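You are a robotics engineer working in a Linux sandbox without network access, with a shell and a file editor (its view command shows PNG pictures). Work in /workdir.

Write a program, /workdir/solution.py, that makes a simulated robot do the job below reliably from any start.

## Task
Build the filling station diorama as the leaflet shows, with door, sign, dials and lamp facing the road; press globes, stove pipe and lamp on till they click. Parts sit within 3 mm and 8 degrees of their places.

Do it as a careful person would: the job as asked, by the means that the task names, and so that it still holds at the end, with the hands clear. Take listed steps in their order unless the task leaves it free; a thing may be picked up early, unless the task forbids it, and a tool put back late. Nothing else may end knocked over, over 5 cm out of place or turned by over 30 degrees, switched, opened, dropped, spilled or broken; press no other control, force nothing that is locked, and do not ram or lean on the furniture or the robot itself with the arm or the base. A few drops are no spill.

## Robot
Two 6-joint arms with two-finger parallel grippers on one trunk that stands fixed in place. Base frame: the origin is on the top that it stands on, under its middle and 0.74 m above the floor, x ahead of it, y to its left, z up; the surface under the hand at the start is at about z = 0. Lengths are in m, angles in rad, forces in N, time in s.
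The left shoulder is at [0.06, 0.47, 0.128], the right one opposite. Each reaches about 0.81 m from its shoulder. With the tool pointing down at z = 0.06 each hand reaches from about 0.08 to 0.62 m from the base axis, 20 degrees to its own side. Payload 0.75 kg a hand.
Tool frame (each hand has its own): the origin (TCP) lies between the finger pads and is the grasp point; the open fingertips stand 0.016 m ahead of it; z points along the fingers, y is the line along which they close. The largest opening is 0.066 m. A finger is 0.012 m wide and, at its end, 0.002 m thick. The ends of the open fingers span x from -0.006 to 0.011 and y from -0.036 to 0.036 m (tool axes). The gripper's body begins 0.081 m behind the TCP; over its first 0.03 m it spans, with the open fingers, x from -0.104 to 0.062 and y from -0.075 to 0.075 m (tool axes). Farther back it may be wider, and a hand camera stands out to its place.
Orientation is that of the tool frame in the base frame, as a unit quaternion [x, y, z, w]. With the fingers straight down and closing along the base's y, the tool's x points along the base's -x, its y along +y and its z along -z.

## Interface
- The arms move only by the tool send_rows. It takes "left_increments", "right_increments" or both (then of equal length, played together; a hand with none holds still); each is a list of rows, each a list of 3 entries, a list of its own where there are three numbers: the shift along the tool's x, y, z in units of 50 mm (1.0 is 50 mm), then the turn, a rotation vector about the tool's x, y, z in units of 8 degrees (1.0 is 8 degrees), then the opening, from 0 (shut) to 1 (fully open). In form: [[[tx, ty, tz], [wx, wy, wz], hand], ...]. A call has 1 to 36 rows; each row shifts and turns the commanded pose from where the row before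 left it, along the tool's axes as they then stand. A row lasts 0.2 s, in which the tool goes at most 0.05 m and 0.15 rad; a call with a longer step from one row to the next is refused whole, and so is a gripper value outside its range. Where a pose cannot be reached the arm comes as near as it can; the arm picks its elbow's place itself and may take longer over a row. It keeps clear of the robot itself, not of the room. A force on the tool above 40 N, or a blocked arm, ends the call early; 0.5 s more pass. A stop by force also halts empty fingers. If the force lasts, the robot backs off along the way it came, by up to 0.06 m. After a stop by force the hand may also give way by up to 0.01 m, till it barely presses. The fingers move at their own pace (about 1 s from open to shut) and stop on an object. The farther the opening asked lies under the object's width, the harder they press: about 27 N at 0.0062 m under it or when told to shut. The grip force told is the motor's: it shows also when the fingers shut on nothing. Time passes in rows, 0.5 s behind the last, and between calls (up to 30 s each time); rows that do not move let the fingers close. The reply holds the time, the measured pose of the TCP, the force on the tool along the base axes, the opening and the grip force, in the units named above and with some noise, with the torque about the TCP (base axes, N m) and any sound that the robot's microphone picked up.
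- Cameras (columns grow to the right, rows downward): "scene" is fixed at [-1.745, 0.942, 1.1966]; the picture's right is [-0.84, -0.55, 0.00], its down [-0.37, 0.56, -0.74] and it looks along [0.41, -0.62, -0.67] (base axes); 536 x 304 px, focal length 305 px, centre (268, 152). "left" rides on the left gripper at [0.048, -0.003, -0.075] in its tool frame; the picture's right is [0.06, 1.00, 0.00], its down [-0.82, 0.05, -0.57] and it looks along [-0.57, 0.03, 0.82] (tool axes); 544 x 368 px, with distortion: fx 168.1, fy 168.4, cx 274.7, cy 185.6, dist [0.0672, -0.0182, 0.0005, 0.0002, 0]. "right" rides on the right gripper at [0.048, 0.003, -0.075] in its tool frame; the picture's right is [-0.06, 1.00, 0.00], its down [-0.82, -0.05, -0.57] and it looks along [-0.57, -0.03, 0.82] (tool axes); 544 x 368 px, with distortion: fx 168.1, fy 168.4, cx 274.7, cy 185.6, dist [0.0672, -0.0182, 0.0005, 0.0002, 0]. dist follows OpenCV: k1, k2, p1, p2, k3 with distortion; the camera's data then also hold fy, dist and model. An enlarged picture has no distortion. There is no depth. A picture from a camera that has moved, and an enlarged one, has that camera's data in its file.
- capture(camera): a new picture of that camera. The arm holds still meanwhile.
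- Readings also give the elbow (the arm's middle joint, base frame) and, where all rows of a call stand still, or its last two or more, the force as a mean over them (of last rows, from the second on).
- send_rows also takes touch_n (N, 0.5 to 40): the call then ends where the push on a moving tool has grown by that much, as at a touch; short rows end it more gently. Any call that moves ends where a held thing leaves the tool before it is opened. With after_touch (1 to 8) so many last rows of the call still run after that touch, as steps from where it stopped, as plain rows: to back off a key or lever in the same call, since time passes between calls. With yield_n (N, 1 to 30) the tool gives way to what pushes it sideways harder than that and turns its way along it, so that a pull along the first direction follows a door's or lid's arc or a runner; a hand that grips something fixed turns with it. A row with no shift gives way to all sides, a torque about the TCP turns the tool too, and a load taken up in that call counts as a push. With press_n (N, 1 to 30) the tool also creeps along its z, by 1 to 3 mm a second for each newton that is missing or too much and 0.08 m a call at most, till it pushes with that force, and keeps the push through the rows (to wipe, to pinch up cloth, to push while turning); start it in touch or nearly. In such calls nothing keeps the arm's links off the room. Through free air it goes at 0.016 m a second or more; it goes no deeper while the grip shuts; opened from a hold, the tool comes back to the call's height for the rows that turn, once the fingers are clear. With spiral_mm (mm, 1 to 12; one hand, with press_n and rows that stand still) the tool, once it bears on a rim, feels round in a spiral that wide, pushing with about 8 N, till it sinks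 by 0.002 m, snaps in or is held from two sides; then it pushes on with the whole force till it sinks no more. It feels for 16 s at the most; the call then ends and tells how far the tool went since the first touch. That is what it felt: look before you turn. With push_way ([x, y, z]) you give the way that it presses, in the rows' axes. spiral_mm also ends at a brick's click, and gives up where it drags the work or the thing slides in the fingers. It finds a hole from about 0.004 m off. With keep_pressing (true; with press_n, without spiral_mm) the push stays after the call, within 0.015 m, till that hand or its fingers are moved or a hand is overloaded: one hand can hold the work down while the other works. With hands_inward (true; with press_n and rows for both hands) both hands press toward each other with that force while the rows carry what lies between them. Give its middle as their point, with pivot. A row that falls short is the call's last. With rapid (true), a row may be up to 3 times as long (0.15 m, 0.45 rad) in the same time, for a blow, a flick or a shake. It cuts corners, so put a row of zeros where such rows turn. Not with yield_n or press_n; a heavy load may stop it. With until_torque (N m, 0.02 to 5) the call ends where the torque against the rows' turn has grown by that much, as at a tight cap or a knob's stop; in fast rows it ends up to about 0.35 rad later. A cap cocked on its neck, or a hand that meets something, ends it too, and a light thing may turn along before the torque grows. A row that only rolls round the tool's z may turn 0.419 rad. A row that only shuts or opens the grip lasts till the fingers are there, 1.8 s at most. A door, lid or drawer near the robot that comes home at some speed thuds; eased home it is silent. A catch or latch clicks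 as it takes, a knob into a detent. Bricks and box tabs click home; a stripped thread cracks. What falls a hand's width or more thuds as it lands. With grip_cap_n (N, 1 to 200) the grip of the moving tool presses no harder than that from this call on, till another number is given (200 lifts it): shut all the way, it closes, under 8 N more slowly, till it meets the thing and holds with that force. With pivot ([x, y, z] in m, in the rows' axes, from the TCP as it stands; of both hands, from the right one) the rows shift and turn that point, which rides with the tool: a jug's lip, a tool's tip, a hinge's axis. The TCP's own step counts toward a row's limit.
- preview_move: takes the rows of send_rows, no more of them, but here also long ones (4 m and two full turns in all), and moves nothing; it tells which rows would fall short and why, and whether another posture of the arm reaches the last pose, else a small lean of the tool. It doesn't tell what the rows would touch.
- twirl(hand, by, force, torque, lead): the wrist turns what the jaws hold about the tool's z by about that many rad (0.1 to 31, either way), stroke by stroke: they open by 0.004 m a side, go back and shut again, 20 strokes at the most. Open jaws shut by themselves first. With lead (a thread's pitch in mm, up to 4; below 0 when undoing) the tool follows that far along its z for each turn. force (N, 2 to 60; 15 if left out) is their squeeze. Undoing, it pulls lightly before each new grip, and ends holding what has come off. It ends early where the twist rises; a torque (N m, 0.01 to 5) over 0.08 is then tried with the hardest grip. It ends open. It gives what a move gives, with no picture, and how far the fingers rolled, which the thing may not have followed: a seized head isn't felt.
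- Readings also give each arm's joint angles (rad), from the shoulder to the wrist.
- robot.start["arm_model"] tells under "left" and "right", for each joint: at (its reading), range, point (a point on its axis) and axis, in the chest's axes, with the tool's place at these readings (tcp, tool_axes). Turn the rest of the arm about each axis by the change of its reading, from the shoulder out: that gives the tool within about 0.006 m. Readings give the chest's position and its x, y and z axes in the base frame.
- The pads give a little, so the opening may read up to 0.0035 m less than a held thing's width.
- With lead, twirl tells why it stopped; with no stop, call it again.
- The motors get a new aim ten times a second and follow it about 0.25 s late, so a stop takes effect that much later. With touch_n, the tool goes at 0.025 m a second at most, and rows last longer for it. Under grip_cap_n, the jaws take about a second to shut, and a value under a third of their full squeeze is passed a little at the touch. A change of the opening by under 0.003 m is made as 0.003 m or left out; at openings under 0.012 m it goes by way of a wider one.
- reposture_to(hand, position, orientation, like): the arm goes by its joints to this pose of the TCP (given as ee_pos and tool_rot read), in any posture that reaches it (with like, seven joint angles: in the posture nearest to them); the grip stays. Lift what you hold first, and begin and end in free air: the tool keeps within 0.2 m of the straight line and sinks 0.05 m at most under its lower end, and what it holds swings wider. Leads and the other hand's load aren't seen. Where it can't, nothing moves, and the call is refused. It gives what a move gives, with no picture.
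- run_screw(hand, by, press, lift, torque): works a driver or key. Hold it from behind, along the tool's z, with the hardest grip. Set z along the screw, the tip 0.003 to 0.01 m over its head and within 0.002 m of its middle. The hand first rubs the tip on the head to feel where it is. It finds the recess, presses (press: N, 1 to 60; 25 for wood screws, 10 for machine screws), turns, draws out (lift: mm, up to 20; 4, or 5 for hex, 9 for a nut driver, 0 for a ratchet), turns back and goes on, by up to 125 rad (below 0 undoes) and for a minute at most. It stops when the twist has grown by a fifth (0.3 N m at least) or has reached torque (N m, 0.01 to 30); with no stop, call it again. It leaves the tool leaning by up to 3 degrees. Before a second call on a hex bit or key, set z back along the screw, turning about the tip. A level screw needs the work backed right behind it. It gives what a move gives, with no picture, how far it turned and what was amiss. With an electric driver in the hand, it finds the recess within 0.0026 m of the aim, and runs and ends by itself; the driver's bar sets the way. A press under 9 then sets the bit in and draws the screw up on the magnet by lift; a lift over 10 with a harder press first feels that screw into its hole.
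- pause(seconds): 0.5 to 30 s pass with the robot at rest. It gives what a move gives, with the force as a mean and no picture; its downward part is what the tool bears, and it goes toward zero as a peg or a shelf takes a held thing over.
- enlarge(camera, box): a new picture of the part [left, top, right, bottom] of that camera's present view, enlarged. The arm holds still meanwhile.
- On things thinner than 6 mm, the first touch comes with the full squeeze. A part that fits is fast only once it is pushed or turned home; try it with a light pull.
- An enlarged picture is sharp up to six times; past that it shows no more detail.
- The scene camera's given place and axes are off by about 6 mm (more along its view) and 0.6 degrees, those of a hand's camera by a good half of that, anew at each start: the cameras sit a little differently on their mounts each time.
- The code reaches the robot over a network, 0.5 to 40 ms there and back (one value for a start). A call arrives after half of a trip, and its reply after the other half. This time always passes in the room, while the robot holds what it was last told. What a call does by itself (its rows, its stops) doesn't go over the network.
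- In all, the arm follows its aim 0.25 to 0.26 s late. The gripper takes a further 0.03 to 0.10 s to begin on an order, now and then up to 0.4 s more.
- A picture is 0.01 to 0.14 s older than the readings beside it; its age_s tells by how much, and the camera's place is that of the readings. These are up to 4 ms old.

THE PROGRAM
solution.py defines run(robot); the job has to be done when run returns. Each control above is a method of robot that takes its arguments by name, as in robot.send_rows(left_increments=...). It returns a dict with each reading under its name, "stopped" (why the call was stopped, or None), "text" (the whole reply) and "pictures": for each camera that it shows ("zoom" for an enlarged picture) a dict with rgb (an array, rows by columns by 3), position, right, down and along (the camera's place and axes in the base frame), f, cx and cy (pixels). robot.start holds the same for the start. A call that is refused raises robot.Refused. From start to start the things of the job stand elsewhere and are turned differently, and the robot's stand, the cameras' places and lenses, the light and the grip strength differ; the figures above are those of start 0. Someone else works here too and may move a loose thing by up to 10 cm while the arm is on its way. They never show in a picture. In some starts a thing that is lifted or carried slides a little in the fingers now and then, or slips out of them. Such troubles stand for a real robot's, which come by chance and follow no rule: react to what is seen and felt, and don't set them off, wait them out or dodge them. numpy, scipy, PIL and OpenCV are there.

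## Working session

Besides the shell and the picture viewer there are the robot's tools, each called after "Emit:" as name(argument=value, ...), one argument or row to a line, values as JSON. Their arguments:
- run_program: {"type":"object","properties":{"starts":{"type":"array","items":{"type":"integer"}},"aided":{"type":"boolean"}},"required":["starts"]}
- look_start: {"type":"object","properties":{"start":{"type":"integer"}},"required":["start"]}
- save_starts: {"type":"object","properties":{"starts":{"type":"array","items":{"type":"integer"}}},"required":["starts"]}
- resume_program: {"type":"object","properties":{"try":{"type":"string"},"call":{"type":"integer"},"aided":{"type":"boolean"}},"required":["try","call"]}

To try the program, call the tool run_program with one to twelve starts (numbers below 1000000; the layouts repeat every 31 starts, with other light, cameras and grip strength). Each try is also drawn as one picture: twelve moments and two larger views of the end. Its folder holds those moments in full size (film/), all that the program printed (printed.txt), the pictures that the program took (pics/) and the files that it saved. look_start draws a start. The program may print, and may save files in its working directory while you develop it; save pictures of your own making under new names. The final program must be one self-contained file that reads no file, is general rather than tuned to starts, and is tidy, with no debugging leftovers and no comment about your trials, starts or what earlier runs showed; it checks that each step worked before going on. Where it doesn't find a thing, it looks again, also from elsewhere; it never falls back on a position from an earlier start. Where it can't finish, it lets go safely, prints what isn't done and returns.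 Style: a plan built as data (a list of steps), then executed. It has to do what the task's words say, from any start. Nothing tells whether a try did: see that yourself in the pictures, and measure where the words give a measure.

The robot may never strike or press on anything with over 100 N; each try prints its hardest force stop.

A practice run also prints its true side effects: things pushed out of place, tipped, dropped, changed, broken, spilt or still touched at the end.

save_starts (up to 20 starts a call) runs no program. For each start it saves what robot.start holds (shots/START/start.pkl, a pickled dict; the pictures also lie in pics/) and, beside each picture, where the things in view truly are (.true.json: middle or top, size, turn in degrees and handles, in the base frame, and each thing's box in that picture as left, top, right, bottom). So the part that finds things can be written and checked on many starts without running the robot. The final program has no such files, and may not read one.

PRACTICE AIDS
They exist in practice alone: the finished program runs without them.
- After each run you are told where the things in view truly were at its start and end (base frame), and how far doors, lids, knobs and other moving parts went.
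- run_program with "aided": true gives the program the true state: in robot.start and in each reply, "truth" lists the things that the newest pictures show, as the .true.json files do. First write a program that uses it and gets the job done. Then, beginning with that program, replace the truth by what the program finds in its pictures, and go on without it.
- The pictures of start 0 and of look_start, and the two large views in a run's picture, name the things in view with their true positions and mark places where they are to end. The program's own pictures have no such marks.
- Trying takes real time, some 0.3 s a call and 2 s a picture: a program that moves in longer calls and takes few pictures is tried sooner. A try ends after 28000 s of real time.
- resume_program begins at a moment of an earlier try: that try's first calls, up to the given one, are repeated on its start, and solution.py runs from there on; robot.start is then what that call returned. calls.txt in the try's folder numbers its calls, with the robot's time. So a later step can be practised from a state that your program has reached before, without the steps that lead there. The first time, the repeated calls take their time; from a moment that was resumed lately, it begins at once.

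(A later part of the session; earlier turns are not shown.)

View /workdir/v/a.png

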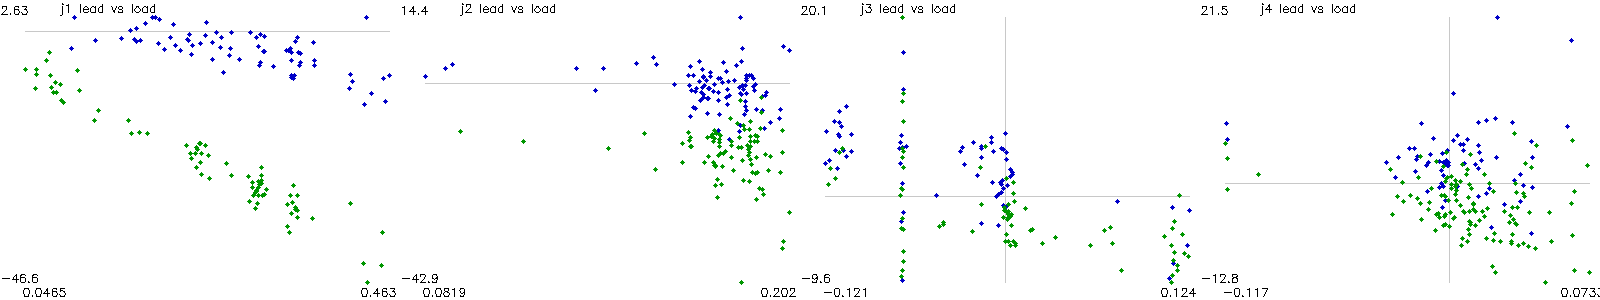

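```bash
cd /workdir && wc -l src/*.py debug.py && cat src/00_head.py src/05_paints.py src/10_geom.py
```

```text
    22 src/00_head.py
    58 src/05_paints.py
   213 src/10_geom.py
   182 src/20_models.py
    69 src/25_kit.py
   219 src/30_vision.py
   312 src/35_detect.py
    89 src/40_kin.py
    76 src/45_belief.py
   160 src/50_arm.py
   150 src/55_room.py
    24 src/58_parts.py
    97 src/60_survey.py
   126 src/65_grasp.py
    95 src/70_handle.py
    86 src/75_insert.py
    22 src/90_plan.py
    79 debug.py
  2079 total
"""Builds the filling station diorama with two arms and their hand cameras.

Every part is modelled as a few convex solids. The models are fitted to the edges in the hand
cameras' pictures: to find the parts, to measure how the arms truly stand, and to line a held part
up with its place. Grasps and regrasps are searched for with the arms' kinematics and a model of
the gripper. The job itself is the list PLAN at the end of the file.
"""
from dataclasses import dataclass, field
from functools import cached_property, lru_cache
from itertools import product
from typing import NamedTuple

import cv2
import numpy as np
from scipy.linalg import block_diag
from scipy.spatial.transform import Rotation

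MM = 0.001
DEG = np.pi / 180
X, Y, Z = np.eye(3)
HANDS = ("left", "right")



# Colour under good light; how much darker and brighter it may look (log units); how much of its
# saturation gloss may take away; how far its hue may stray; how much an edge of it is to be trusted.
PALETTE = {
    "table": ((210, 209, 202), 0.9, 0.25, 0.5, 0.045, 1.0),
    "mat": ((100, 130, 165), 0.7, 0.22, 0.15, 0.045, 1.0),
    "paving": ((195, 194, 185), 0.6, 0.22, 0.5, 0.045, 1.0),
    "road": ((97, 98, 102), 0.55, 0.25, 0.5, 0.045, 1.0),
    "floor": ((155, 119, 83), 0.7, 0.22, 0.2, 0.05, 1.0),
    "grass": ((121, 142, 77), 0.6, 0.28, 0.2, 0.07, 0.3),
    "hedge": ((88, 106, 62), 1.1, 0.25, 0.3, 0.06, 1.0),
    "walnut": ((110, 68, 47), 1.2, 0.35, 0.7, 0.06, 1.0),
    "wood": ((165, 135, 92), 1.1, 0.25, 0.45, 0.05, 1.0),
    "oak": ((230, 190, 118), 0.9, 0.2, 0.35, 0.045, 1.0),
    "cream": ((205, 197, 168), 1.2, 0.22, 0.5, 0.05, 1.0),
    "white": ((225, 225, 217), 1.25, 0.2, 0.5, 0.06, 1.0),
    "grey": ((158, 159, 156), 1.0, 0.3, 0.5, 0.055, 1.0),
    "brick": ((150, 84, 62), 0.9, 0.3, 0.35, 0.055, 1.0),
    "green": ((55, 120, 84), 1.15, 0.3, 0.4, 0.1, 1.0),
    "glass": ((101, 130, 158), 1.1, 0.25, 0.3, 0.06, 1.0),
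    "red": ((225, 58, 54), 1.2, 0.6, 0.68, 0.06, 1.0),
    "yellow": ((235, 190, 48), 1.1, 0.35, 0.5, 0.09, 1.0),
    "blue": ((46, 88, 205), 1.4, 0.3, 0.45, 0.06, 1.0),
    "black": ((52, 53, 55), 1.0, 0.45, 0.5, 0.07, 1.0),
    "hand": ((47, 47, 47), 1.0, 0.55, 0.5, 0.08, 1.0),
    "other": ((128, 128, 128), 3.0, 3.0, 0.0, 3.0, 0.0),
}
CHROMA = np.float32([[1, 0, -1], [-1, 2, -1]]).T / np.sqrt([2, 6], dtype=np.float32)


def tone(rgb):
    """A colour as its brightness (log units) and two chromaticities."""
    mean = rgb.mean(-1, keepdims=True)
    return np.concatenate([np.log(mean + 12), rgb @ CHROMA / (mean + 3)], -1)


PAINTS = list(PALETTE)
PAINT_RGB = np.array([p[0] for p in PALETTE.values()], np.float32)
PAINT_TONE = tone(PAINT_RGB)
PAINT_HUE = np.arctan2(PAINT_TONE[:, 2], PAINT_TONE[:, 1])
PAINT_RANGE = np.float32(np.c_[[p[1:5] for p in PALETTE.values()], np.cos(PAINT_HUE), np.sin(PAINT_HUE),
                               np.hypot(PAINT_TONE[:, 1], PAINT_TONE[:, 2])])
PAINT_TRUST = np.array([p[5] for p in PALETTE.values()] + [0.8])
GROUND_PAINTS = [PAINTS.index(name) for name in ("table", "mat", "paving", "road")]


def likeness(tones, paint):
    """How well colours (as tones) suit the paints, from 0 to 1; paint -1 suits everything fairly."""
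    level, a, b = np.moveaxis(tones - PAINT_TONE[paint], -1, 0)
    dark, bright, gloss, stray, cos, sin, saturation = np.moveaxis(PAINT_RANGE[paint], -1, 0)
    along, across = a * cos + b * sin, b * cos - a * sin
    grain = stray ** 2 + 9 * np.exp(-2 * tones[..., 0])
    faded = np.maximum(np.maximum(along, -gloss * saturation - along), 0)
    dimmed = np.maximum(np.maximum(level - bright, -dark - level), 0)
    misfit = across ** 2 / grain + faded ** 2 / (grain + (0.12 * saturation) ** 2) + (dimmed / 0.22) ** 2
    return np.where(paint < 0, 0.6, np.exp(-0.5 * misfit))


# ---------------------------------------------------------------- poses (4 x 4 matrices)

def frame(rot=np.eye(3), pos=(0, 0, 0)):
    out = np.zeros(np.broadcast_shapes(rot.shape[:-2], np.shape(pos)[:-1]) + (4, 4))
    out[..., :3, :3], out[..., :3, 3], out[..., 3, 3] = rot, pos, 1
    return out


def shift(x=0.0, y=0.0, z=0.0):
    return frame(pos=(x, y, z))


def spin(vector):
    return cv2.Rodrigues(np.array(vector, float))[0]


def turn(axis, angle):
    return frame(spin(np.asarray(axis) * angle))


def rotvec(rot):
    return Rotation.from_matrix(rot[..., :3, :3]).as_rotvec()


def inv(pose):
    back = pose[..., :3, :3].swapaxes(-1, -2)
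    return frame(back, -(back @ pose[..., :3, 3:])[..., 0])


def apply(pose, points):
    """One point or a list of them, moved by one pose or by each of a stack."""
    offset = pose[..., :3, 3] if np.ndim(points) == 1 else pose[..., None, :3, 3]
    return np.asarray(points) @ pose[..., :3, :3].swapaxes(-1, -2) + offset


def unit(v):
    return v / (np.linalg.norm(v, axis=-1, keepdims=True) + 1e-15)


def norm(v):
    return float(np.linalg.norm(v))


def nudge(step, about):
    """The motion that shifts the point `about` by step[:3] and turns by step[3:] around it."""
    rot = spin(step[3:])
    return frame(rot, about + step[:3] - rot @ about)


def gap(new, old, about):
    """The step for which nudge(step, about) @ old is new."""
    move = new @ inv(old)
    return np.r_[apply(move, about) - about, rotvec(move)]


def carry(offset):
    """Turns a small step about one point into the same step about a point `offset` from it."""
    out = np.eye(6)
    out[:3, 3:] = np.cross(np.eye(3), offset).T
    return out


def spread(metres, degrees):
    """Covariance of a step, from its standard deviations."""
    return np.diag(np.r_[np.ones(3) * metres, np.ones(3) * degrees * DEG] ** 2)


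# ---------------------------------------------------------------- convex solids and bodies

class Solid:
    """A convex solid spanned by a stack of rings (in mm), its edges rounded by `fillet`."""

    def __init__(self, rings, paint, fillet=0.0, crease=35.0, decal=False):
        v = np.asarray(rings, float) * MM
        nxt = np.roll(v, -1, axis=1)
        self.paint, self.fillet, self.decal = PAINTS.index(paint), fillet * MM, decal
        self.points = v.reshape(-1, 3)
        self.middle = self.points.mean(0)
        self.radius = np.linalg.norm(self.points - self.middle, axis=1).max() + 2 * self.fillet
        sides = unit(np.cross(nxt[1:] - v[:-1], v[1:] - nxt[:-1]))
        caps = unit(np.cross(v - v.mean(1, keepdims=True), nxt - v).sum(1))[[0, -1]] * [[-1], [1]]
        if caps[1] @ (v[-1].mean(0) - v[0].mean(0)) < 0:
            sides, caps = -sides, -caps
        bands = np.concatenate([np.broadcast_to(caps[0], v[:1].shape), sides,
                                np.broadcast_to(caps[1], v[:1].shape)])
        edges = [np.stack([v, nxt, bands[:-1], bands[1:]], 2).reshape(-1, 4, 3),
                 np.stack([v[:-1], v[1:], np.roll(sides, 1, axis=1), sides], 2).reshape(-1, 4, 3)]
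        self.edges = np.concatenate(edges)
        self.sharp = np.sum(self.edges[:, 2] * self.edges[:, 3], 1) < np.cos(crease * DEG)
        self.normals = np.concatenate([sides.reshape(-1, 3), caps])
        if fillet:
            bevels = unit(self.edges[self.sharp, 2] + self.edges[self.sharp, 3])
            self.normals = np.concatenate([self.normals, bevels])
        self.offsets = (self.normals @ self.points.T).max(1) + self.fillet
        if decal:
            self.edges = np.stack([v[1], nxt[1], bands[-1], bands[-1]], 1)
            self.sharp = np.ones(len(self.edges), bool)

    def depth(self, points):
        """How far points lie outside the solid (a lower bound; negative inside)."""
        return (points @ self.normals.T - self.offsets).max(-1)


class Model:
    def __init__(self, solids):
        self.solids = solids
        self.firm = [s for s in solids if not s.decal]
        self.edges = np.concatenate([s.edges for s in solids])
        self.sharp = np.concatenate([s.sharp for s in solids])
        self.fillet = np.concatenate([np.full(len(s.edges), s.fillet) for s in solids])
        self.flat = np.concatenate([np.full(len(s.edges), s.decal) for s in solids])
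        self.middles = np.array([s.middle for s in solids])
        self.radii = np.array([s.radius for s in solids])
        self.points = np.concatenate([s.points for s in self.firm])
        self.pad = np.concatenate([np.full(len(s.points), s.fillet) for s in self.firm])
        self.low = (self.points - self.pad[:, None]).min(0)
        self.high = (self.points + self.pad[:, None]).max(0)
        self.middle = (self.low + self.high) / 2
        self.radius = np.linalg.norm(self.points - self.middle, axis=1).max() + self.pad.max()


@dataclass(eq=False)
class Body:
    model: Model
    pose: np.ndarray

    @property
    def middle(self):
        return apply(self.pose, self.model.middle)


def cast(bodies, eye, rays):
    """For unit rays from one point: distance, paint, normal and body number of what each hits."""
    count = len(rays)
    dist, paint = np.full(count, 9.0), np.full(count, -1)
    normal, owner = np.zeros((count, 3)), np.full(count, -1)
    for number, body in enumerate(bodies):
        rot, model = body.pose[:3, :3], body.model
        start, ways = (eye - body.pose[:3, 3]) @ rot, rays @ rot
        towards = model.middle - start
        if towards @ towards > model.radius ** 2 and \
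                (ways @ towards).max(initial=0) ** 2 < towards @ towards - model.radius ** 2:
            continue
        towards = model.middles - start
        beyond = np.sum(towards ** 2, 1) - model.radii ** 2
        near = towards @ ways.T > np.where(beyond > 0, np.sqrt(np.abs(beyond)), -np.inf)[:, None]
        for k in np.flatnonzero(near.any(1)):
            solid, which = model.solids[k], np.flatnonzero(near[k])
            slope = ways[which] @ solid.normals.T + 1e-14
            reach = (solid.offsets - solid.normals @ start) / slope
            entry = np.where(slope < 0, reach, -np.inf)
            face = entry.argmax(1)
            first = entry[np.arange(len(which)), face]
            hit = (first > 0) & (first < np.where(slope > 0, reach, np.inf).min(1)) & (first < dist[which])
            which = which[hit]
            dist[which], paint[which], owner[which] = first[hit], solid.paint, number
            normal[which] = solid.normals[face[hit]] @ rot.T
    return dist, paint, normal, owner


def clearance(bodies, points, horizon=0.03):
    """For each point the distance to the nearest body, capped at `horizon`."""
    out = np.full(len(points), horizon)
    centre = points.mean(0)
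    extent = np.sqrt(np.sum((points - centre) ** 2, 1).max())
    for body in bodies:
        if norm(body.middle - centre) > extent + body.model.radius + horizon:
            continue
        local = (points - body.pose[:3, 3]) @ body.pose[:3, :3]
        close = np.flatnonzero(np.all((local > body.model.low - horizon) & (local < body.model.high + horizon), 1))
        if len(close):
            for solid in body.model.firm:
                out[close] = np.minimum(out[close], solid.depth(local[close]))
    return out


def box(x, y, z, paint, fillet=0.0):
    """A box between the given bounds (mm); a single number stands for plus and minus that."""
    (x0, x1), (y0, y1), (z0, z1) = (np.sort(np.ones(2) * b if np.ndim(b) else [-b, b]) + [fillet, -fillet]
                                    for b in (x, y, z))
    ring = [(x0, y0), (x1, y0), (x1, y1), (x0, y1)]
    return Solid([[(*p, h) for p in ring] for h in (z0, z1)], paint, fillet)


def lathe(profile, paint, at=(0, 0, 0), sides=24, rot=np.eye(3), crease=35.0):
    """A solid of revolution from (radius, height) pairs; with four sides a square prism."""
    angle = (np.arange(sides) + 0.5) * 2 * np.pi / sides
    scale = np.sqrt(2) if sides == 4 else 1.0
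    rings = [np.c_[scale * r * np.cos(angle), scale * r * np.sin(angle), np.full(sides, h)] for r, h in profile]
    return Solid(np.array(rings) @ rot.T + at, paint, crease=crease)


def rod(a, b, radius, paint):
    way = np.subtract(b, a)
    rot = Rotation.align_vectors([way], [Z])[0].as_matrix()
    return lathe([(radius, 0), (radius, norm(way))], paint, a, 12, rot, 100)


def decal(face, level, outline, paint, layer=1):
    """A painted patch on a face ("+z", "-y" ...) at that level; outline: two spans, or a polygon."""
    if len(outline) == 2:
        (a0, a1), (b0, b1) = (b if np.ndim(b) else (-b, b) for b in outline)
        outline = [(a0, b0), (a1, b0), (a1, b1), (a0, b1)]
    axis, lift = "xyz".index(face[1]), (0.01 if face[0] == "+" else -0.01) * layer
    return Solid([np.insert(np.array(outline, float), axis, h, axis=1) for h in (level, level + lift)],
                 paint, decal=True)


def disc(a, b, radius):
    angle = np.arange(24) * np.pi / 12
    return np.c_[a + radius * np.cos(angle), b + radius * np.sin(angle)]
```

```bash
cd /workdir && cat src/20_models.py src/25_kit.py
```

```text
# ---------------------------------------------------------------- the kit, in mm
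# Each model stands on z = 0 and faces -y, the side of the road.

def peg(x, y, z, radius, height, paint, nose=2.5, tip=0.55, sides=16):
    profile = [(radius, 0), (radius, height - nose), (radius * tip, height)]
    return lathe(profile, paint, (x, y, z), sides, crease=50)


def trough(x, y, z, length, width, wall, height, paint):
    """Four low walls round a slot of the given inner size."""
    a, b, up = length / 2, width / 2, (z, z + height)
    return [s for side in (-1, 1) for s in (
        box((x - a - wall, x + a + wall), (y + side * b, y + side * (b + wall)), up, paint),
        box((x + side * a, x + side * (a + wall)), (y - b, y + b), up, paint))]


def table_model():
    return Model([box((-400, 700), 900, (-30, 0), "table")])


def board_model():
    return Model([box(390, 150, (-9, -0.3), "wood"), decal("+z", -0.3, (389.7, 149.7), "mat", 30)])


def base_model():
    top, tall, core, lip, slot = 16.14§, 75.65§, 4.92§, 8.95§, 2.97§
    cx, cy, sx, sy = -65.11§, 41.31§, 50.08§, 31.04§
    ex, ey = 138.27§, 88.62§
    solids = [box(140, 90, (0, top), "walnut", 1.5), decal("+z", top, (ex, ey), "paving"),
              decal("+z", top, (ex, (-ey, -70.37§)), "road", 2),
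              decal("+z", top, ((-113.40§, -16.58§), (10.74§, 72.44§)), "floor", 2),
              decal("+z", top, ((-1.16§, ex), (27.67§, ey)), "grass", 2)]
    up, low = (top, top + tall), (top, top + 74.61§)
    pr, ph, pn, pt = 2.50§, 7.10§, 1.54§, 0.50§
    for a, b in product((-1, 1), repeat=2):
        x, y = cx + a * sx, cy + b * sy
        solids += [box((x - core, x + core), (y - core, y + core), up, "cream"), peg(x, y, up[1], pr, ph, "cream", pn, pt)]
        for side in (-1, 1):
            solids += [box((x - a * core, x - a * lip), (y + side * slot, y + side * core), low, "cream"),
                       box((x + side * slot, x + side * core), (y - b * core, y - b * lip), low, "cream")]
    x, y, d, r, h, n, t = -65.05§, 44.11§, 12.99§, 2.29§, 7.94§, 1.57§, 0.59§
    solids += [peg(x + s * d, y, top, r, h, "white", n, t) for s in (-1, 1)]
    x, y, d, r, h, n, t = 55.07§, -45.86§, 44.14§, 2.97§, 7.82§, 2.43§, 0.63§
    solids += [peg(x + s * d, y, top, r, h, "white", n, t) for s in (-1, 1)]
    solids += [peg(31.95§, 46.20§, top, 3.91§, 7.93§, "white", 1.92§, 0.75§), peg(118.01§, 21.72§, top, 2.38§, 8.88§, "white", 0.75§, 0.75§)]
    return Model(solids + trough(80.10§, 75.37§, top, 77.88§, 5.37§, 1.73§, 8.90§, "hedge"))


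def finger_model():
    """One finger in the tool's frame, shut."""
    rings = []
    for back, y1 in ((0, 1.44), (42, 21.2), (70, 29)):
        x0, x1, y0 = -1.1 - 0.39 * back, 8.9 + 0.19 * back, -0.2 + 0.11 * back
        rings.append([(x, y, 15 - back) for x, y in ((x0, y0), (x1, y0), (x1, y1), (x0, y1))])
    knuckle = lathe([(10.2, 6.5), (10.2, 30)], "other", (18.2, 0, -50.5), 12, spin(-X * np.pi / 2))
    return Model([Solid(rings, "hand"), knuckle, box((-29, 23), (6, 34), (-77, -45), "other")])


def slab(length, height, paint, fillet):
    return box(length / 2, 2.5, (0, height), paint, fillet)


def back_model():
    return Model([slab(89.07§, 75.98§, "brick", 1.0)])


def side_model():
    w, z0, z1, rim, bar = 13.95§, 32.55§, 60.54§, 2.27§, 1.00§
    solids = [slab(51.08§, 76.09§, "brick", 1.0)]
    for face, level in (("-y", -2.5), ("+y", 2.5)):
        solids.append(decal(face, level, (w, (z0, z1)), "white"))
        middle = (z0 + z1) / 2
        solids += [decal(face, level, ((a * bar, a * (w - rim)), span), "glass", 2)
                   for a in (-1, 1) for span in ((z0 + rim, middle - bar), (middle + bar, z1 - rim))]
    return Model(solids)


def front_model():
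    w, sill, head, x0, x1 = 44.48§, 23.54§, 60.18§, -35.22§, 9.18§
    spans = [(w, (0, sill)), (w, (head, 75.89§)), ((-w, x0), (sill, head)), ((x1, w), (sill, head)),
             ((-14.96§, -12.51§), (sill, head))]
    return Model([box(x, 2.5, z, "green") for x, z in spans]
                 + [decal("-y", -2.5, ((13.43§, 36.79§), (1.70§, 58.29§)), "white"),
                    decal("-y", -2.5, ((17.31§, 32.79§), (31.36§, 53.60§)), "glass", 2),
                    decal("-y", -2.5, (39.20§, (63.36§, 72.77§)), "white"),
                    decal("-y", -2.5, (37.10§, (66.97§, 69.34§)), "red", 2)])


def sign_model():
    return Model([slab(72, 30, "grey", 1.0), decal("-y", -2.5, (35.05§, (9.69§, 29.48§)), "red"),
                  decal("-y", -2.5, (33.44§, (10.99§, 27.45§)), "white", 2)])


def fence_model():
    w, half, top, sill = 37.98§, 2.95§, 39.90§, 12.11§
    pickets = [box((x - half, x + half), 2.45, (sill - 1, top), "white", 0.8) for x in np.linspace(half - w, w - half, 8)]
    return Model(pickets + [box(w, 2.5, (0, sill), "white", 0.8), box(w, 2.5, (28.14§, 34.03§), "white", 0.5)])


def counter_model():
    z, r, d = 28.53§, 2.80§, 13
    return Model([box(21.96§, 8.97§, (0, z), "walnut", 0.5), box(23.01§, 10.08§, (z, 30.32§), "oak", 0.5)]
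                 + [decal("-z", 0, disc(s * d, 0, r), "black") for s in (-1, 1)])


def roof_model():
    top = 9.14§
    x, y, a, b, h = -9.07§, 11.14§, 16.93§, 12.93§, 22.00§
    c, d, e = 0.70§, 14.43§, 10.41§
    return Model([box(60.06§, 40.78§, (0, top), "cream", 0.6), decal("+z", top, (57.98§, 38.90§), "road"),
                  box((x - a, x + a), (y - b, y + b), (top, h), "cream", 0.8),
                  peg(40.04§, 20.06§, top, 2.42§, 7.92§, "cream", 1.75§, 0.56§)]
                 + [decal("+z", h, ((x + s * c, x + s * d), (y - e, y + e)), "glass") for s in (-1, 1)]
                 + trough(-0.06§, -30.83§, top, 72.97§, 5.84§, 2.44§, 7.69§, "cream"))


def island_model():
    top, d, r, h, n, t = 10.76§, 23.04§, 3.99§, 9.20§, 2.21§, 0.71§
    first, width, pitch, z0, z1 = -53.20§, 13.08§, 21.34§, 1.95§, 9.18§
    return Model([box(54.95§, 14.87§, (0, top), "white", 1.5)] + [peg(s * d, 0, top, r, h, "white", n, t, 4) for s in (-1, 1)]
                 + [decal(face, 15 * s, ((-s * x, -s * (x + width)), (z0, z1)), "black")
                    for face, s in (("-y", -1), ("+y", 1)) for x in first + pitch * np.arange(5)])


def pump_model(paint):
    w, d, top, zc = 10.93§, 8.39§, 53.78§, 41.60§
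    hose = [(w, -3.18§, 37.92§), (w, -3.29§, 24.38§), (w, 0.09§, 15.68§), (w, 2.84§, 28.59§), (w, 2.85§, 44.95§)]
    lw = 7.54§
    return Model([box(w, d, (0, top), paint, 1.2), peg(0, 0, top, 2.47§, 6.91§, paint, 1.45§, 0.50§),
                  decal("-y", -d, disc(0, zc, 8.50§), "black"), decal("-y", -d, disc(0, zc, 7.58§), "white", 2),
                  decal("-y", -d, (lw, (7.47§, 27.73§)), "white"), decal("-y", -d, (lw, (15.57§, 20.64§)), "black", 2),
                  decal("-z", 0, (4, 4), "black")]
                 + [rod(a, b, 1.1, "black") for a, b in zip(hose, hose[1:])])


def drum_model():
    r, rib = 11.00§, 11.50§
    return Model([lathe([(r, 0), (r, 32.00§)], "blue"), decal("-z", 0, disc(0, 0, 4.5), "black")]
                 + [lathe([(rib, z), (rib, z + 1)], "blue") for z in (0.10§, 10.30§, 20.60§, 31.00§)])


def pipe_model():
    socket, shaft, cap, z0, z1 = 7.48§, 6.01§, 8.53§, 30.95§, 12.21§
    return Model([lathe([(socket, 0), (socket, 9.38§), (shaft, z1)], "black", crease=60),
                  lathe([(shaft, z1), (shaft, z0)], "black"),
                  lathe([(cap, z0), (cap, 32.60§), (1.03§, 37.21§)], "black")])


def lamp_model():
    foot, stem, pole, z0, z1, z2 = 7.91§, 6.43§, 3.01§, 14.63§, 42.21§, 92.06§
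    reach, top, z3, z4 = -20.08§, 103.95§, 97.12§, 90.06§
    arm = [(0, 0, z2), (0, 0, 99.75§), (0, -4.62§, top), (0, -17.94§, 103.99§), (0, reach, 101.86§), (0, reach, z3)]
    return Model([lathe([(foot, 0), (foot, 10.12§), (stem, z0)], "green", crease=60),
                  lathe([(stem, z0), (stem, 38.18§), (pole, z1)], "green", crease=60),
                  lathe([(pole, z1), (pole, z2)], "green", sides=16),
                  lathe([(8.97§, z4), (9.08§, 90.87§), (2.82§, z3)], "green", (0, reach, 0)),
                  lathe([(1.38§, 86.32§), (3.33§, 87.13§), (4.16§, z4)], "white", (0, reach, 0), 12),
                  decal("-z", 0, disc(0, 0, 3.68§), "black")]
                 + [rod(a, b, 1.89§, "green") for a, b in zip(arm, arm[1:])])


def globe_model():
    neck, z = 6.74§, 7.91§
    ball = [(neck, z), (9.02§, 12.17§), (10.08§, 16.00§), (9.51§, 20.84§), (6.71§, 24.71§), (2.45§, 26.55§), (0.3, 26.76§)]
    return Model([lathe([(6.71§, 0), (neck, z)], "white"), lathe(ball, "white", crease=80),
                  decal("-z", 0, disc(0, 0, 3.2), "grey")])


def rack_model(length):
    return Model([box(length / 2, (s * 3§, s * 8§), (0, 10§), "wood", 0.5) for s in (-1, 1)])


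def keep_out_model():
    """The space behind the board in which the leaflet leans, and the wall."""
    steps = [box((-200, 290), (165 + 35 * k, 420), (-9, 45 + 50 * k), "other") for k in range(6)]
    return Model(steps + [box(900, (335, 420), (-9, 600), "other")])


def plinth_model():
    return Model([lathe([(105, 0), (105, 25)], "hand"), lathe([(80, 0), (80, 170)], "hand")])


BALL_RADIUS, BALL_HEIGHT = 10 * MM, 17 * MM
UPRIGHT, UPSIDE_DOWN = np.eye(3), spin(X * np.pi)
ON_FACE, ON_BACK, ON_LEFT, ON_RIGHT = (spin(axis * np.pi / 2) for axis in (X, -X, -Y, Y))


class Hold(NamedTuple):
    """Where a part may be gripped (mm). Held so, it has to slide the last `slide` mm to its seat by itself."""
    axis: np.ndarray
    point: tuple
    dislike: float = 0.0
    slide: float = 0.0


@dataclass(eq=False)
class Kind:
    """What is known of a part beforehand.

    rests: the ways it may lie. turns: in how many ways round it fits (0: any)."""
    model: Model
    rests: list
    turns: int
    holds: list = ()
    ball: bool = False
    racked: bool = False

    def __post_init__(self):
        self.rests, self.holds = np.array(self.rests), [Hold(*hold) for hold in self.holds]
        self.rack = rack_model(1.2 * self.model.high[0] / MM)

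    @cached_property
    def in_rack(self):
        return Kind(Model(self.model.solids + self.rack.solids), [UPRIGHT], self.turns)

    @cached_property
    def ways_round(self):
        count = self.turns or 24
        return np.array([turn(Z, 2 * np.pi * k / count) for k in range(count)])


def upper_edge(height, *places):
    return [(Y, (s * x, 0, height), x / 12) for x in places for s in ((1, -1) if x else (1,))]


def pump_kind(paint):
    return Kind(pump_model(paint), [UPRIGHT, ON_FACE, ON_BACK, ON_LEFT, ON_RIGHT], 1,
                [(axis, (0, 0, z), dislike + (axis is X) / 4) for axis in (X, Y) for z, dislike in ((44, 0), (34, 0.2))])


KINDS = {
    "front": Kind(front_model(), [UPRIGHT], 1, upper_edge(66, 0, 10, 20), racked=True),
    "back": Kind(back_model(), [UPRIGHT], 2, upper_edge(66, 0, 10, 20), racked=True),
    "side": Kind(side_model(), [UPRIGHT], 2, upper_edge(66, 0, 6) + [(X, (0, 0, 70), 3, 25)], racked=True),
    "roof": Kind(roof_model(), [UPRIGHT], 1, [(Y, (-9, 11, 18), 0), (Y, (-2, 11, 18), 0), (X, (-9, 9, 18), 0.3)]),
    "red pump": pump_kind("red"),
    "yellow pump": pump_kind("yellow"),
    "drum": Kind(drum_model(), [UPRIGHT, ON_FACE], 0, [(Y, (0, 0, 16), 0), (Y, (0, 0, 24), 0.1)]),
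    "counter": Kind(counter_model(), [UPRIGHT, ON_FACE, ON_LEFT, UPSIDE_DOWN], 2,
                    [(Y, (0, 0, 21), 0), (Y, (0, 0, 14), 0.3), (Y, (10, 0, 18), 0.5), (X, (0, 0, 21), 0.5),
                     (X, (0, 0, 14), 0.6), (Z, (0, 0, 15), 0.5)]),
    "island": Kind(island_model(), [UPRIGHT], 2, [(Y, (0, 0, 6.5), 0)]),
    "lamp": Kind(lamp_model(), [UPRIGHT, ON_LEFT, ON_RIGHT], 1,
                 [(spin(Z * a * DEG) @ Y, (0, 0, 30), 0) for a in range(0, 180, 15)]),
    "fence": Kind(fence_model(), [UPRIGHT], 2, upper_edge(30, 0, 10), racked=True),
    "sign": Kind(sign_model(), [UPRIGHT], 1, upper_edge(21, 0, 12), racked=True),
    "pipe": Kind(pipe_model(), [UPRIGHT, ON_FACE], 0, [(Y, (0, 0, 17), 0), (Y, (0, 0, 21), 0.1), (Y, (0, 0, 6), 0.5)]),
    "globe": Kind(globe_model(), [UPRIGHT, spin(X * 80 * DEG), UPSIDE_DOWN], 0, [(Y, (0, 0, 17), 0)], ball=True),
}
```

```bash
cd /workdir && cat src/30_vision.py
```

```text
# ---------------------------------------------------------------- pictures and edge fitting

class View:
    """One picture as a pinhole camera sees it; `pose` is the camera's place in the room."""

    def __init__(self, picture):
        rgb = picture["rgb"]
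        self.size = np.array(rgb.shape[1::-1])
        self.f = float(picture["f"])
        self.centre = np.array([picture["cx"], picture["cy"]]) - 0.5
        if "dist" in picture:
            given = np.array([[self.f, 0, self.centre[0]], [0, picture["fy"], self.centre[1]], [0, 0, 1]])
            self.f *= 1.065
            plain = np.array([[self.f, 0, self.centre[0]], [0, self.f, self.centre[1]], [0, 0, 1]])
            maps = cv2.initUndistortRectifyMap(given, np.array(picture["dist"], float), None, plain,
                                               tuple(int(n) for n in self.size), cv2.CV_32FC1)
            rgb = cv2.remap(rgb, *maps, cv2.INTER_CUBIC, borderMode=cv2.BORDER_REPLICATE)
        self.rgb = rgb
        self.soft = cv2.GaussianBlur(rgb.astype(np.float32), (0, 0), 0.7)
        self.margin = 3
        axes = np.stack([picture[k] for k in ("right", "down", "along")], 1)
        self.pose = frame(Rotation.from_matrix(axes).as_matrix(), picture["position"])
        self.gain = np.ones(3, np.float32)
        self.arm, self.hand = None, []

    @property
    def eye(self):
        return self.pose[:3, 3]

    def project(self, points):
        local = (points - self.eye) @ self.pose[:3, :3]
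        depth = np.maximum(local[..., 2:], 1e-4)
        return self.centre + self.f * local[..., :2] / depth, depth[..., 0]

    def rays(self, pixels):
        return unit(np.c_[(pixels - self.centre) / self.f, np.ones(len(pixels))]) @ self.pose[:3, :3].T

    def inside(self, pixels, margin=0):
        edge = self.margin + margin
        return np.all((pixels > edge) & (pixels < self.size - 1 - edge), -1)

    def colours(self, pixels):
        grid = np.asarray(pixels, np.float32).reshape(len(pixels), -1, 2)
        got = [cv2.remap(self.soft, grid[k:k + 30000], None, cv2.INTER_LINEAR, borderMode=cv2.BORDER_REPLICATE)
               for k in range(0, len(grid), 30000)]
        return np.minimum(np.concatenate(got).reshape(*pixels.shape[:-1], 3) * self.gain, 255 * self.gain.min())

    def grid(self, step):
        u, v = np.meshgrid(*(np.arange(self.margin, n - self.margin, step, dtype=float) for n in self.size))
        return np.c_[u.ravel(), v.ravel()]

    def balance(self, bodies):
        """Sets exposure and white balance by the large level surfaces in view."""
        pixels = self.grid(14)
        _, paint, normal, _ = cast(bodies + self.hand, self.eye, self.rays(pixels))
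        colours = self.soft[pixels[:, 1].astype(int), pixels[:, 0].astype(int)]
        use = np.isin(paint, GROUND_PAINTS) & (normal[:, 2] > 0.9) & (colours.max(1) < 250)
        if use.sum() > 15:
            ratio = np.log(PAINT_RGB[paint[use]] / (colours[use] + 1))
            level = ratio.mean(1, keepdims=True)
            self.gain = np.exp(np.percentile(level, 40) + np.median(ratio - level, 0)).astype(np.float32)


@dataclass
class Outline:
    """Points on a body's visible edges, with the picture's normal and the paint on either side."""
    points: np.ndarray
    normals: np.ndarray
    paints: np.ndarray
    weights: np.ndarray
    edge: np.ndarray
    part: np.ndarray


def outline(view, body, others, spacing):
    model, rot = body.model, body.pose[:3, :3]
    to_camera = inv(view.pose) @ body.pose
    sight = apply(inv(body.pose), view.eye) - model.edges[:, 0]
    facing = np.einsum("eij,ej->ei", model.edges[:, 2:], sight) > model.fillet[:, None]
    rim = facing[:, 0] ^ facing[:, 1]
    edge = np.flatnonzero(rim | (facing[:, 0] & model.sharp))
    a, b = apply(to_camera, model.edges[edge, 0]), apply(to_camera, model.edges[edge, 1])
    low, high = -view.centre / view.f, (view.size - view.centre) / view.f
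    walls = np.array([[1, 0, -low[0]], [-1, 0, high[0]], [0, 1, -low[1]], [0, -1, high[1]], [0, 0, 1]])
    at_a, at_b = (p @ walls.T - [0, 0, 0, 0, 0.02] for p in (a, b))
    cut = at_a / (at_a - at_b + 1e-15)
    t0, t1 = np.where(at_a < 0, cut, 0).max(1), np.where(at_b < 0, cut, 1).min(1)
    keep = (t1 > t0) & ~np.any((at_a < 0) & (at_b < 0), 1)
    edge, t0, t1, a, b = edge[keep], t0[keep], t1[keep], a[keep], b[keep]
    a, b = a + t0[:, None] * (b - a), a + t1[:, None] * (b - a)
    along = view.f * (b[:, :2] / b[:, 2:] - a[:, :2] / a[:, 2:])
    length = np.linalg.norm(along, axis=1)
    count = np.floor(np.minimum(length / spacing, 3 * np.sqrt(length / spacing)) + (edge * 0.618) % 1).astype(int)
    k = np.repeat(np.arange(len(edge)), count)
    s = (np.arange(len(k)) - np.repeat(np.cumsum(count) - count, count) + 0.5) / count[k]
    s = s * a[k, 2] / (s * a[k, 2] + (1 - s) * b[k, 2])
    part, edge = t0[k] + s * (t1 - t0)[k], edge[k]
    first, last, side, other = np.moveaxis(model.edges[edge], 1, 0)
    outward = unit(np.cross(last - first, sight[edge]))
    outward *= np.sign(np.sum(outward * (side + other), 1, keepdims=True))
    outward = np.where(rim[edge, None], outward, unit(side + other))
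    points = first + part[:, None] * (last - first) + model.fillet[edge, None] * outward
    normals = unit(along[k, ::-1] * [1, -1])
    world = apply(body.pose, points)
    pixels, depth = view.project(world)
    aside = (1.8 + 0.12 * model.fillet[edge] * view.f / depth)[:, None] * normals
    probes = np.concatenate([pixels - aside, pixels + aside, pixels])
    dist, paint, normal, owner = (x.reshape(3, len(k), *x.shape[1:])
                                  for x in cast([body] + others + view.hand, view.eye, view.rays(probes)))
    reach = np.linalg.norm(world - view.eye, axis=1)
    hidden = (dist[2] < reach - 0.5 * MM - 2 * model.fillet[edge]) | np.any(owner[:2] > len(others), 0)
    alike = paint[0] == paint[1]
    seam = alike & (np.sum(normal[0] * normal[1], 1) > 0.85) & (np.abs(dist[0] - dist[1]) < 4 * MM)
    keep = ~hidden & ~seam & np.any(owner[:2] == 0, 0) & view.inside(pixels)
    weights = np.where(alike, 0.4, 1.0) * np.where(rim[edge] | model.flat[edge], 1.0, 0.6)
    weights *= PAINT_TRUST[paint[:2]].min(0)
    keep &= weights > 0
    return Outline(points[keep], normals[keep], paint[:2].T[keep], weights[keep], edge[keep], part[keep])


def probe(view, pixels, line, reach):
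    """Looks along each normal for edges between the expected paints: their offsets and merits."""
    steps = np.arange(-reach - 5, reach + 6)
    tangents = line.normals[:, ::-1] * [1, -1]
    spots = pixels[:, None] + steps[:, None] * line.normals[:, None]
    colours = sum(view.colours(spots + d * tangents[:, None]) for d in (-1.3, 0.0, 1.3)) / 3
    tones = tone(colours)
    root = np.power(colours + 6, 0.8)
    slope = np.linalg.norm(root[:, 2:] - root[:, :-2], axis=2)
    left, mid, right = slope[:, 3:-5], slope[:, 4:-4], slope[:, 5:-3]
    offsets = steps[5:-5] + np.clip(0.5 * (left - right) / np.minimum(left + right - 2 * mid, -1e-6), -0.5, 0.5)
    near = (tones[:, 2:-8] + tones[:, 3:-7]) / 2, (tones[:, 7:-3] + tones[:, 8:-2]) / 2
    far = tones[:, :-10], tones[:, 10:]
    suits = [np.maximum(likeness(near[k], line.paints[:, k:k + 1]), 0.6 * likeness(far[k], line.paints[:, k:k + 1]))
             for k in (0, 1)]
    contrast = (near[1] - near[0]) ** 2 @ np.float32([3, 1, 1])
    merit = (mid >= left) & (mid > right) & view.inside(spots[:, 5:-5])
    merit = merit * mid ** 2 / (mid ** 2 + 2.2 ** 2) * contrast / (contrast + 0.07 ** 2)
    merit *= (0.12 + 0.88 * suits[0]) * (0.12 + 0.88 * suits[1])
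    best = np.argsort(-merit, axis=1)[:, :4]
    return np.take_along_axis(offsets, best, 1), np.take_along_axis(merit, best, 1)


@dataclass
class Fit:
    move: np.ndarray
    cov: np.ndarray
    support: float
    count: int


def fit(views, bodies, others, about, cov, origin=np.eye(4), spacing=7.0, loosest=25.0):
    """Finds the rigid motion of `bodies` that lays their edges on those in the views.

    The motion is expected near `origin`, with covariance `cov` about the point `about`.
    `others` only hide things and give the background. `support` tells how much of the outline
    was found in the end."""
    prior, move, doubt = np.linalg.inv(cov), np.eye(4), cov
    posterior, support, count = cov, 0.0, 0
    for stage in range(5):
        moved = [Body(b.model, move @ b.pose) for b in bodies]
        pivot = apply(move, about)
        rows = []
        for view, body in product(views, moved):
            line = outline(view, body, [b for b in moved if b is not body] + others, spacing)
            if not len(line.points):
                continue
            world = apply(body.pose, line.points)
            pixels, depth = view.project(world)
            pull = np.c_[line.normals * view.f, -np.sum(line.normals * (pixels - view.centre), 1)]
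            pull = (pull / depth[:, None]) @ view.pose[:3, :3].T
            jac = np.c_[pull, np.cross(world - pivot, pull)]
            floor = np.hypot(0.6, 0.12 * MM * view.f / depth)
            loose = np.minimum(np.sqrt(np.sum((jac @ doubt) * jac, 1)), loosest)
            reach = int(np.percentile(loose, 85) * 2.5 + 4)
            rows.append((jac, *probe(view, pixels, line, reach), line.weights, floor, loose))
        if not rows:
            return Fit(move, cov, 0.0, 0)
        jac, offsets, merit, weights, floor, loose = (np.concatenate(x) for x in zip(*rows))
        away = gap(move, origin, apply(origin, about))
        step = np.zeros(6)
        if stage == 0:
            step, loose = vote(jac, offsets, merit, weights, floor, away, cov)
        for share in (1.0, 0.7, 0.5, 0.3, 0.15, 0.0) if stage < 3 else (0.3, 0.0, 0.0):
            sigma = np.hypot(floor, share * loose)[:, None]
            miss = offsets - (jac @ step)[:, None]
            belief = merit * np.exp(-0.5 * (miss / (1.4 * sigma)) ** 2)
            belief /= belief.sum(1, keepdims=True) + 0.12
            trust = belief.sum(1) * weights / (4 * sigma[:, 0] ** 2)
            aim = np.sum(belief * offsets, 1) / (belief.sum(1) + 1e-9)
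            posterior = np.linalg.inv(prior + (jac.T * trust) @ jac)
            step = posterior @ (jac.T @ (trust * aim) - prior @ away)
        found = np.max(merit * np.exp(-0.5 * (miss / (2 * sigma)) ** 2), 1)
        support, count = float(found @ weights / weights.sum()), len(weights)
        move = nudge(step, pivot) @ move
        doubt = 9 * posterior + 0.1 * np.outer(step, step)
        if stage and np.percentile(np.abs(jac @ step) / floor, 90) < 0.4:
            break
    return Fit(move, posterior, support, count)


def vote(jac, offsets, merit, weights, floor, away, cov):
    """Random search for the step that most edge points agree on, and how loosely it is known."""
    rng = np.random.default_rng(0)
    some = rng.permutation(len(jac))[:260]
    root, prior = np.linalg.cholesky(cov), np.linalg.inv(cov)
    loose = np.sqrt(np.sum((jac @ cov) * jac, 1))
    steps, scale = np.array([np.zeros(6), -away]), 1.0
    for scale in (1.2, 0.5, 0.22, 0.1):
        tries = np.concatenate([steps, np.repeat(steps, 480 // len(steps), 0)
                                + scale * rng.normal(size=(480 // len(steps) * len(steps), 6)) @ root.T])
        sigma = np.hypot(floor, 0.3 * scale * loose)[some, None]
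        miss = (offsets[some] - (tries @ jac[some].T)[..., None]).astype(np.float32)
        agree = np.max(merit[some] / (1 + (miss / sigma) ** 2), 2) @ weights[some] / weights[some].sum()
        agree -= 0.004 * np.sum(((tries + away) @ prior) * (tries + away), 1)
        steps = tries[np.argsort(-agree)[:12]]
    return steps[0], 0.12 * loose
```

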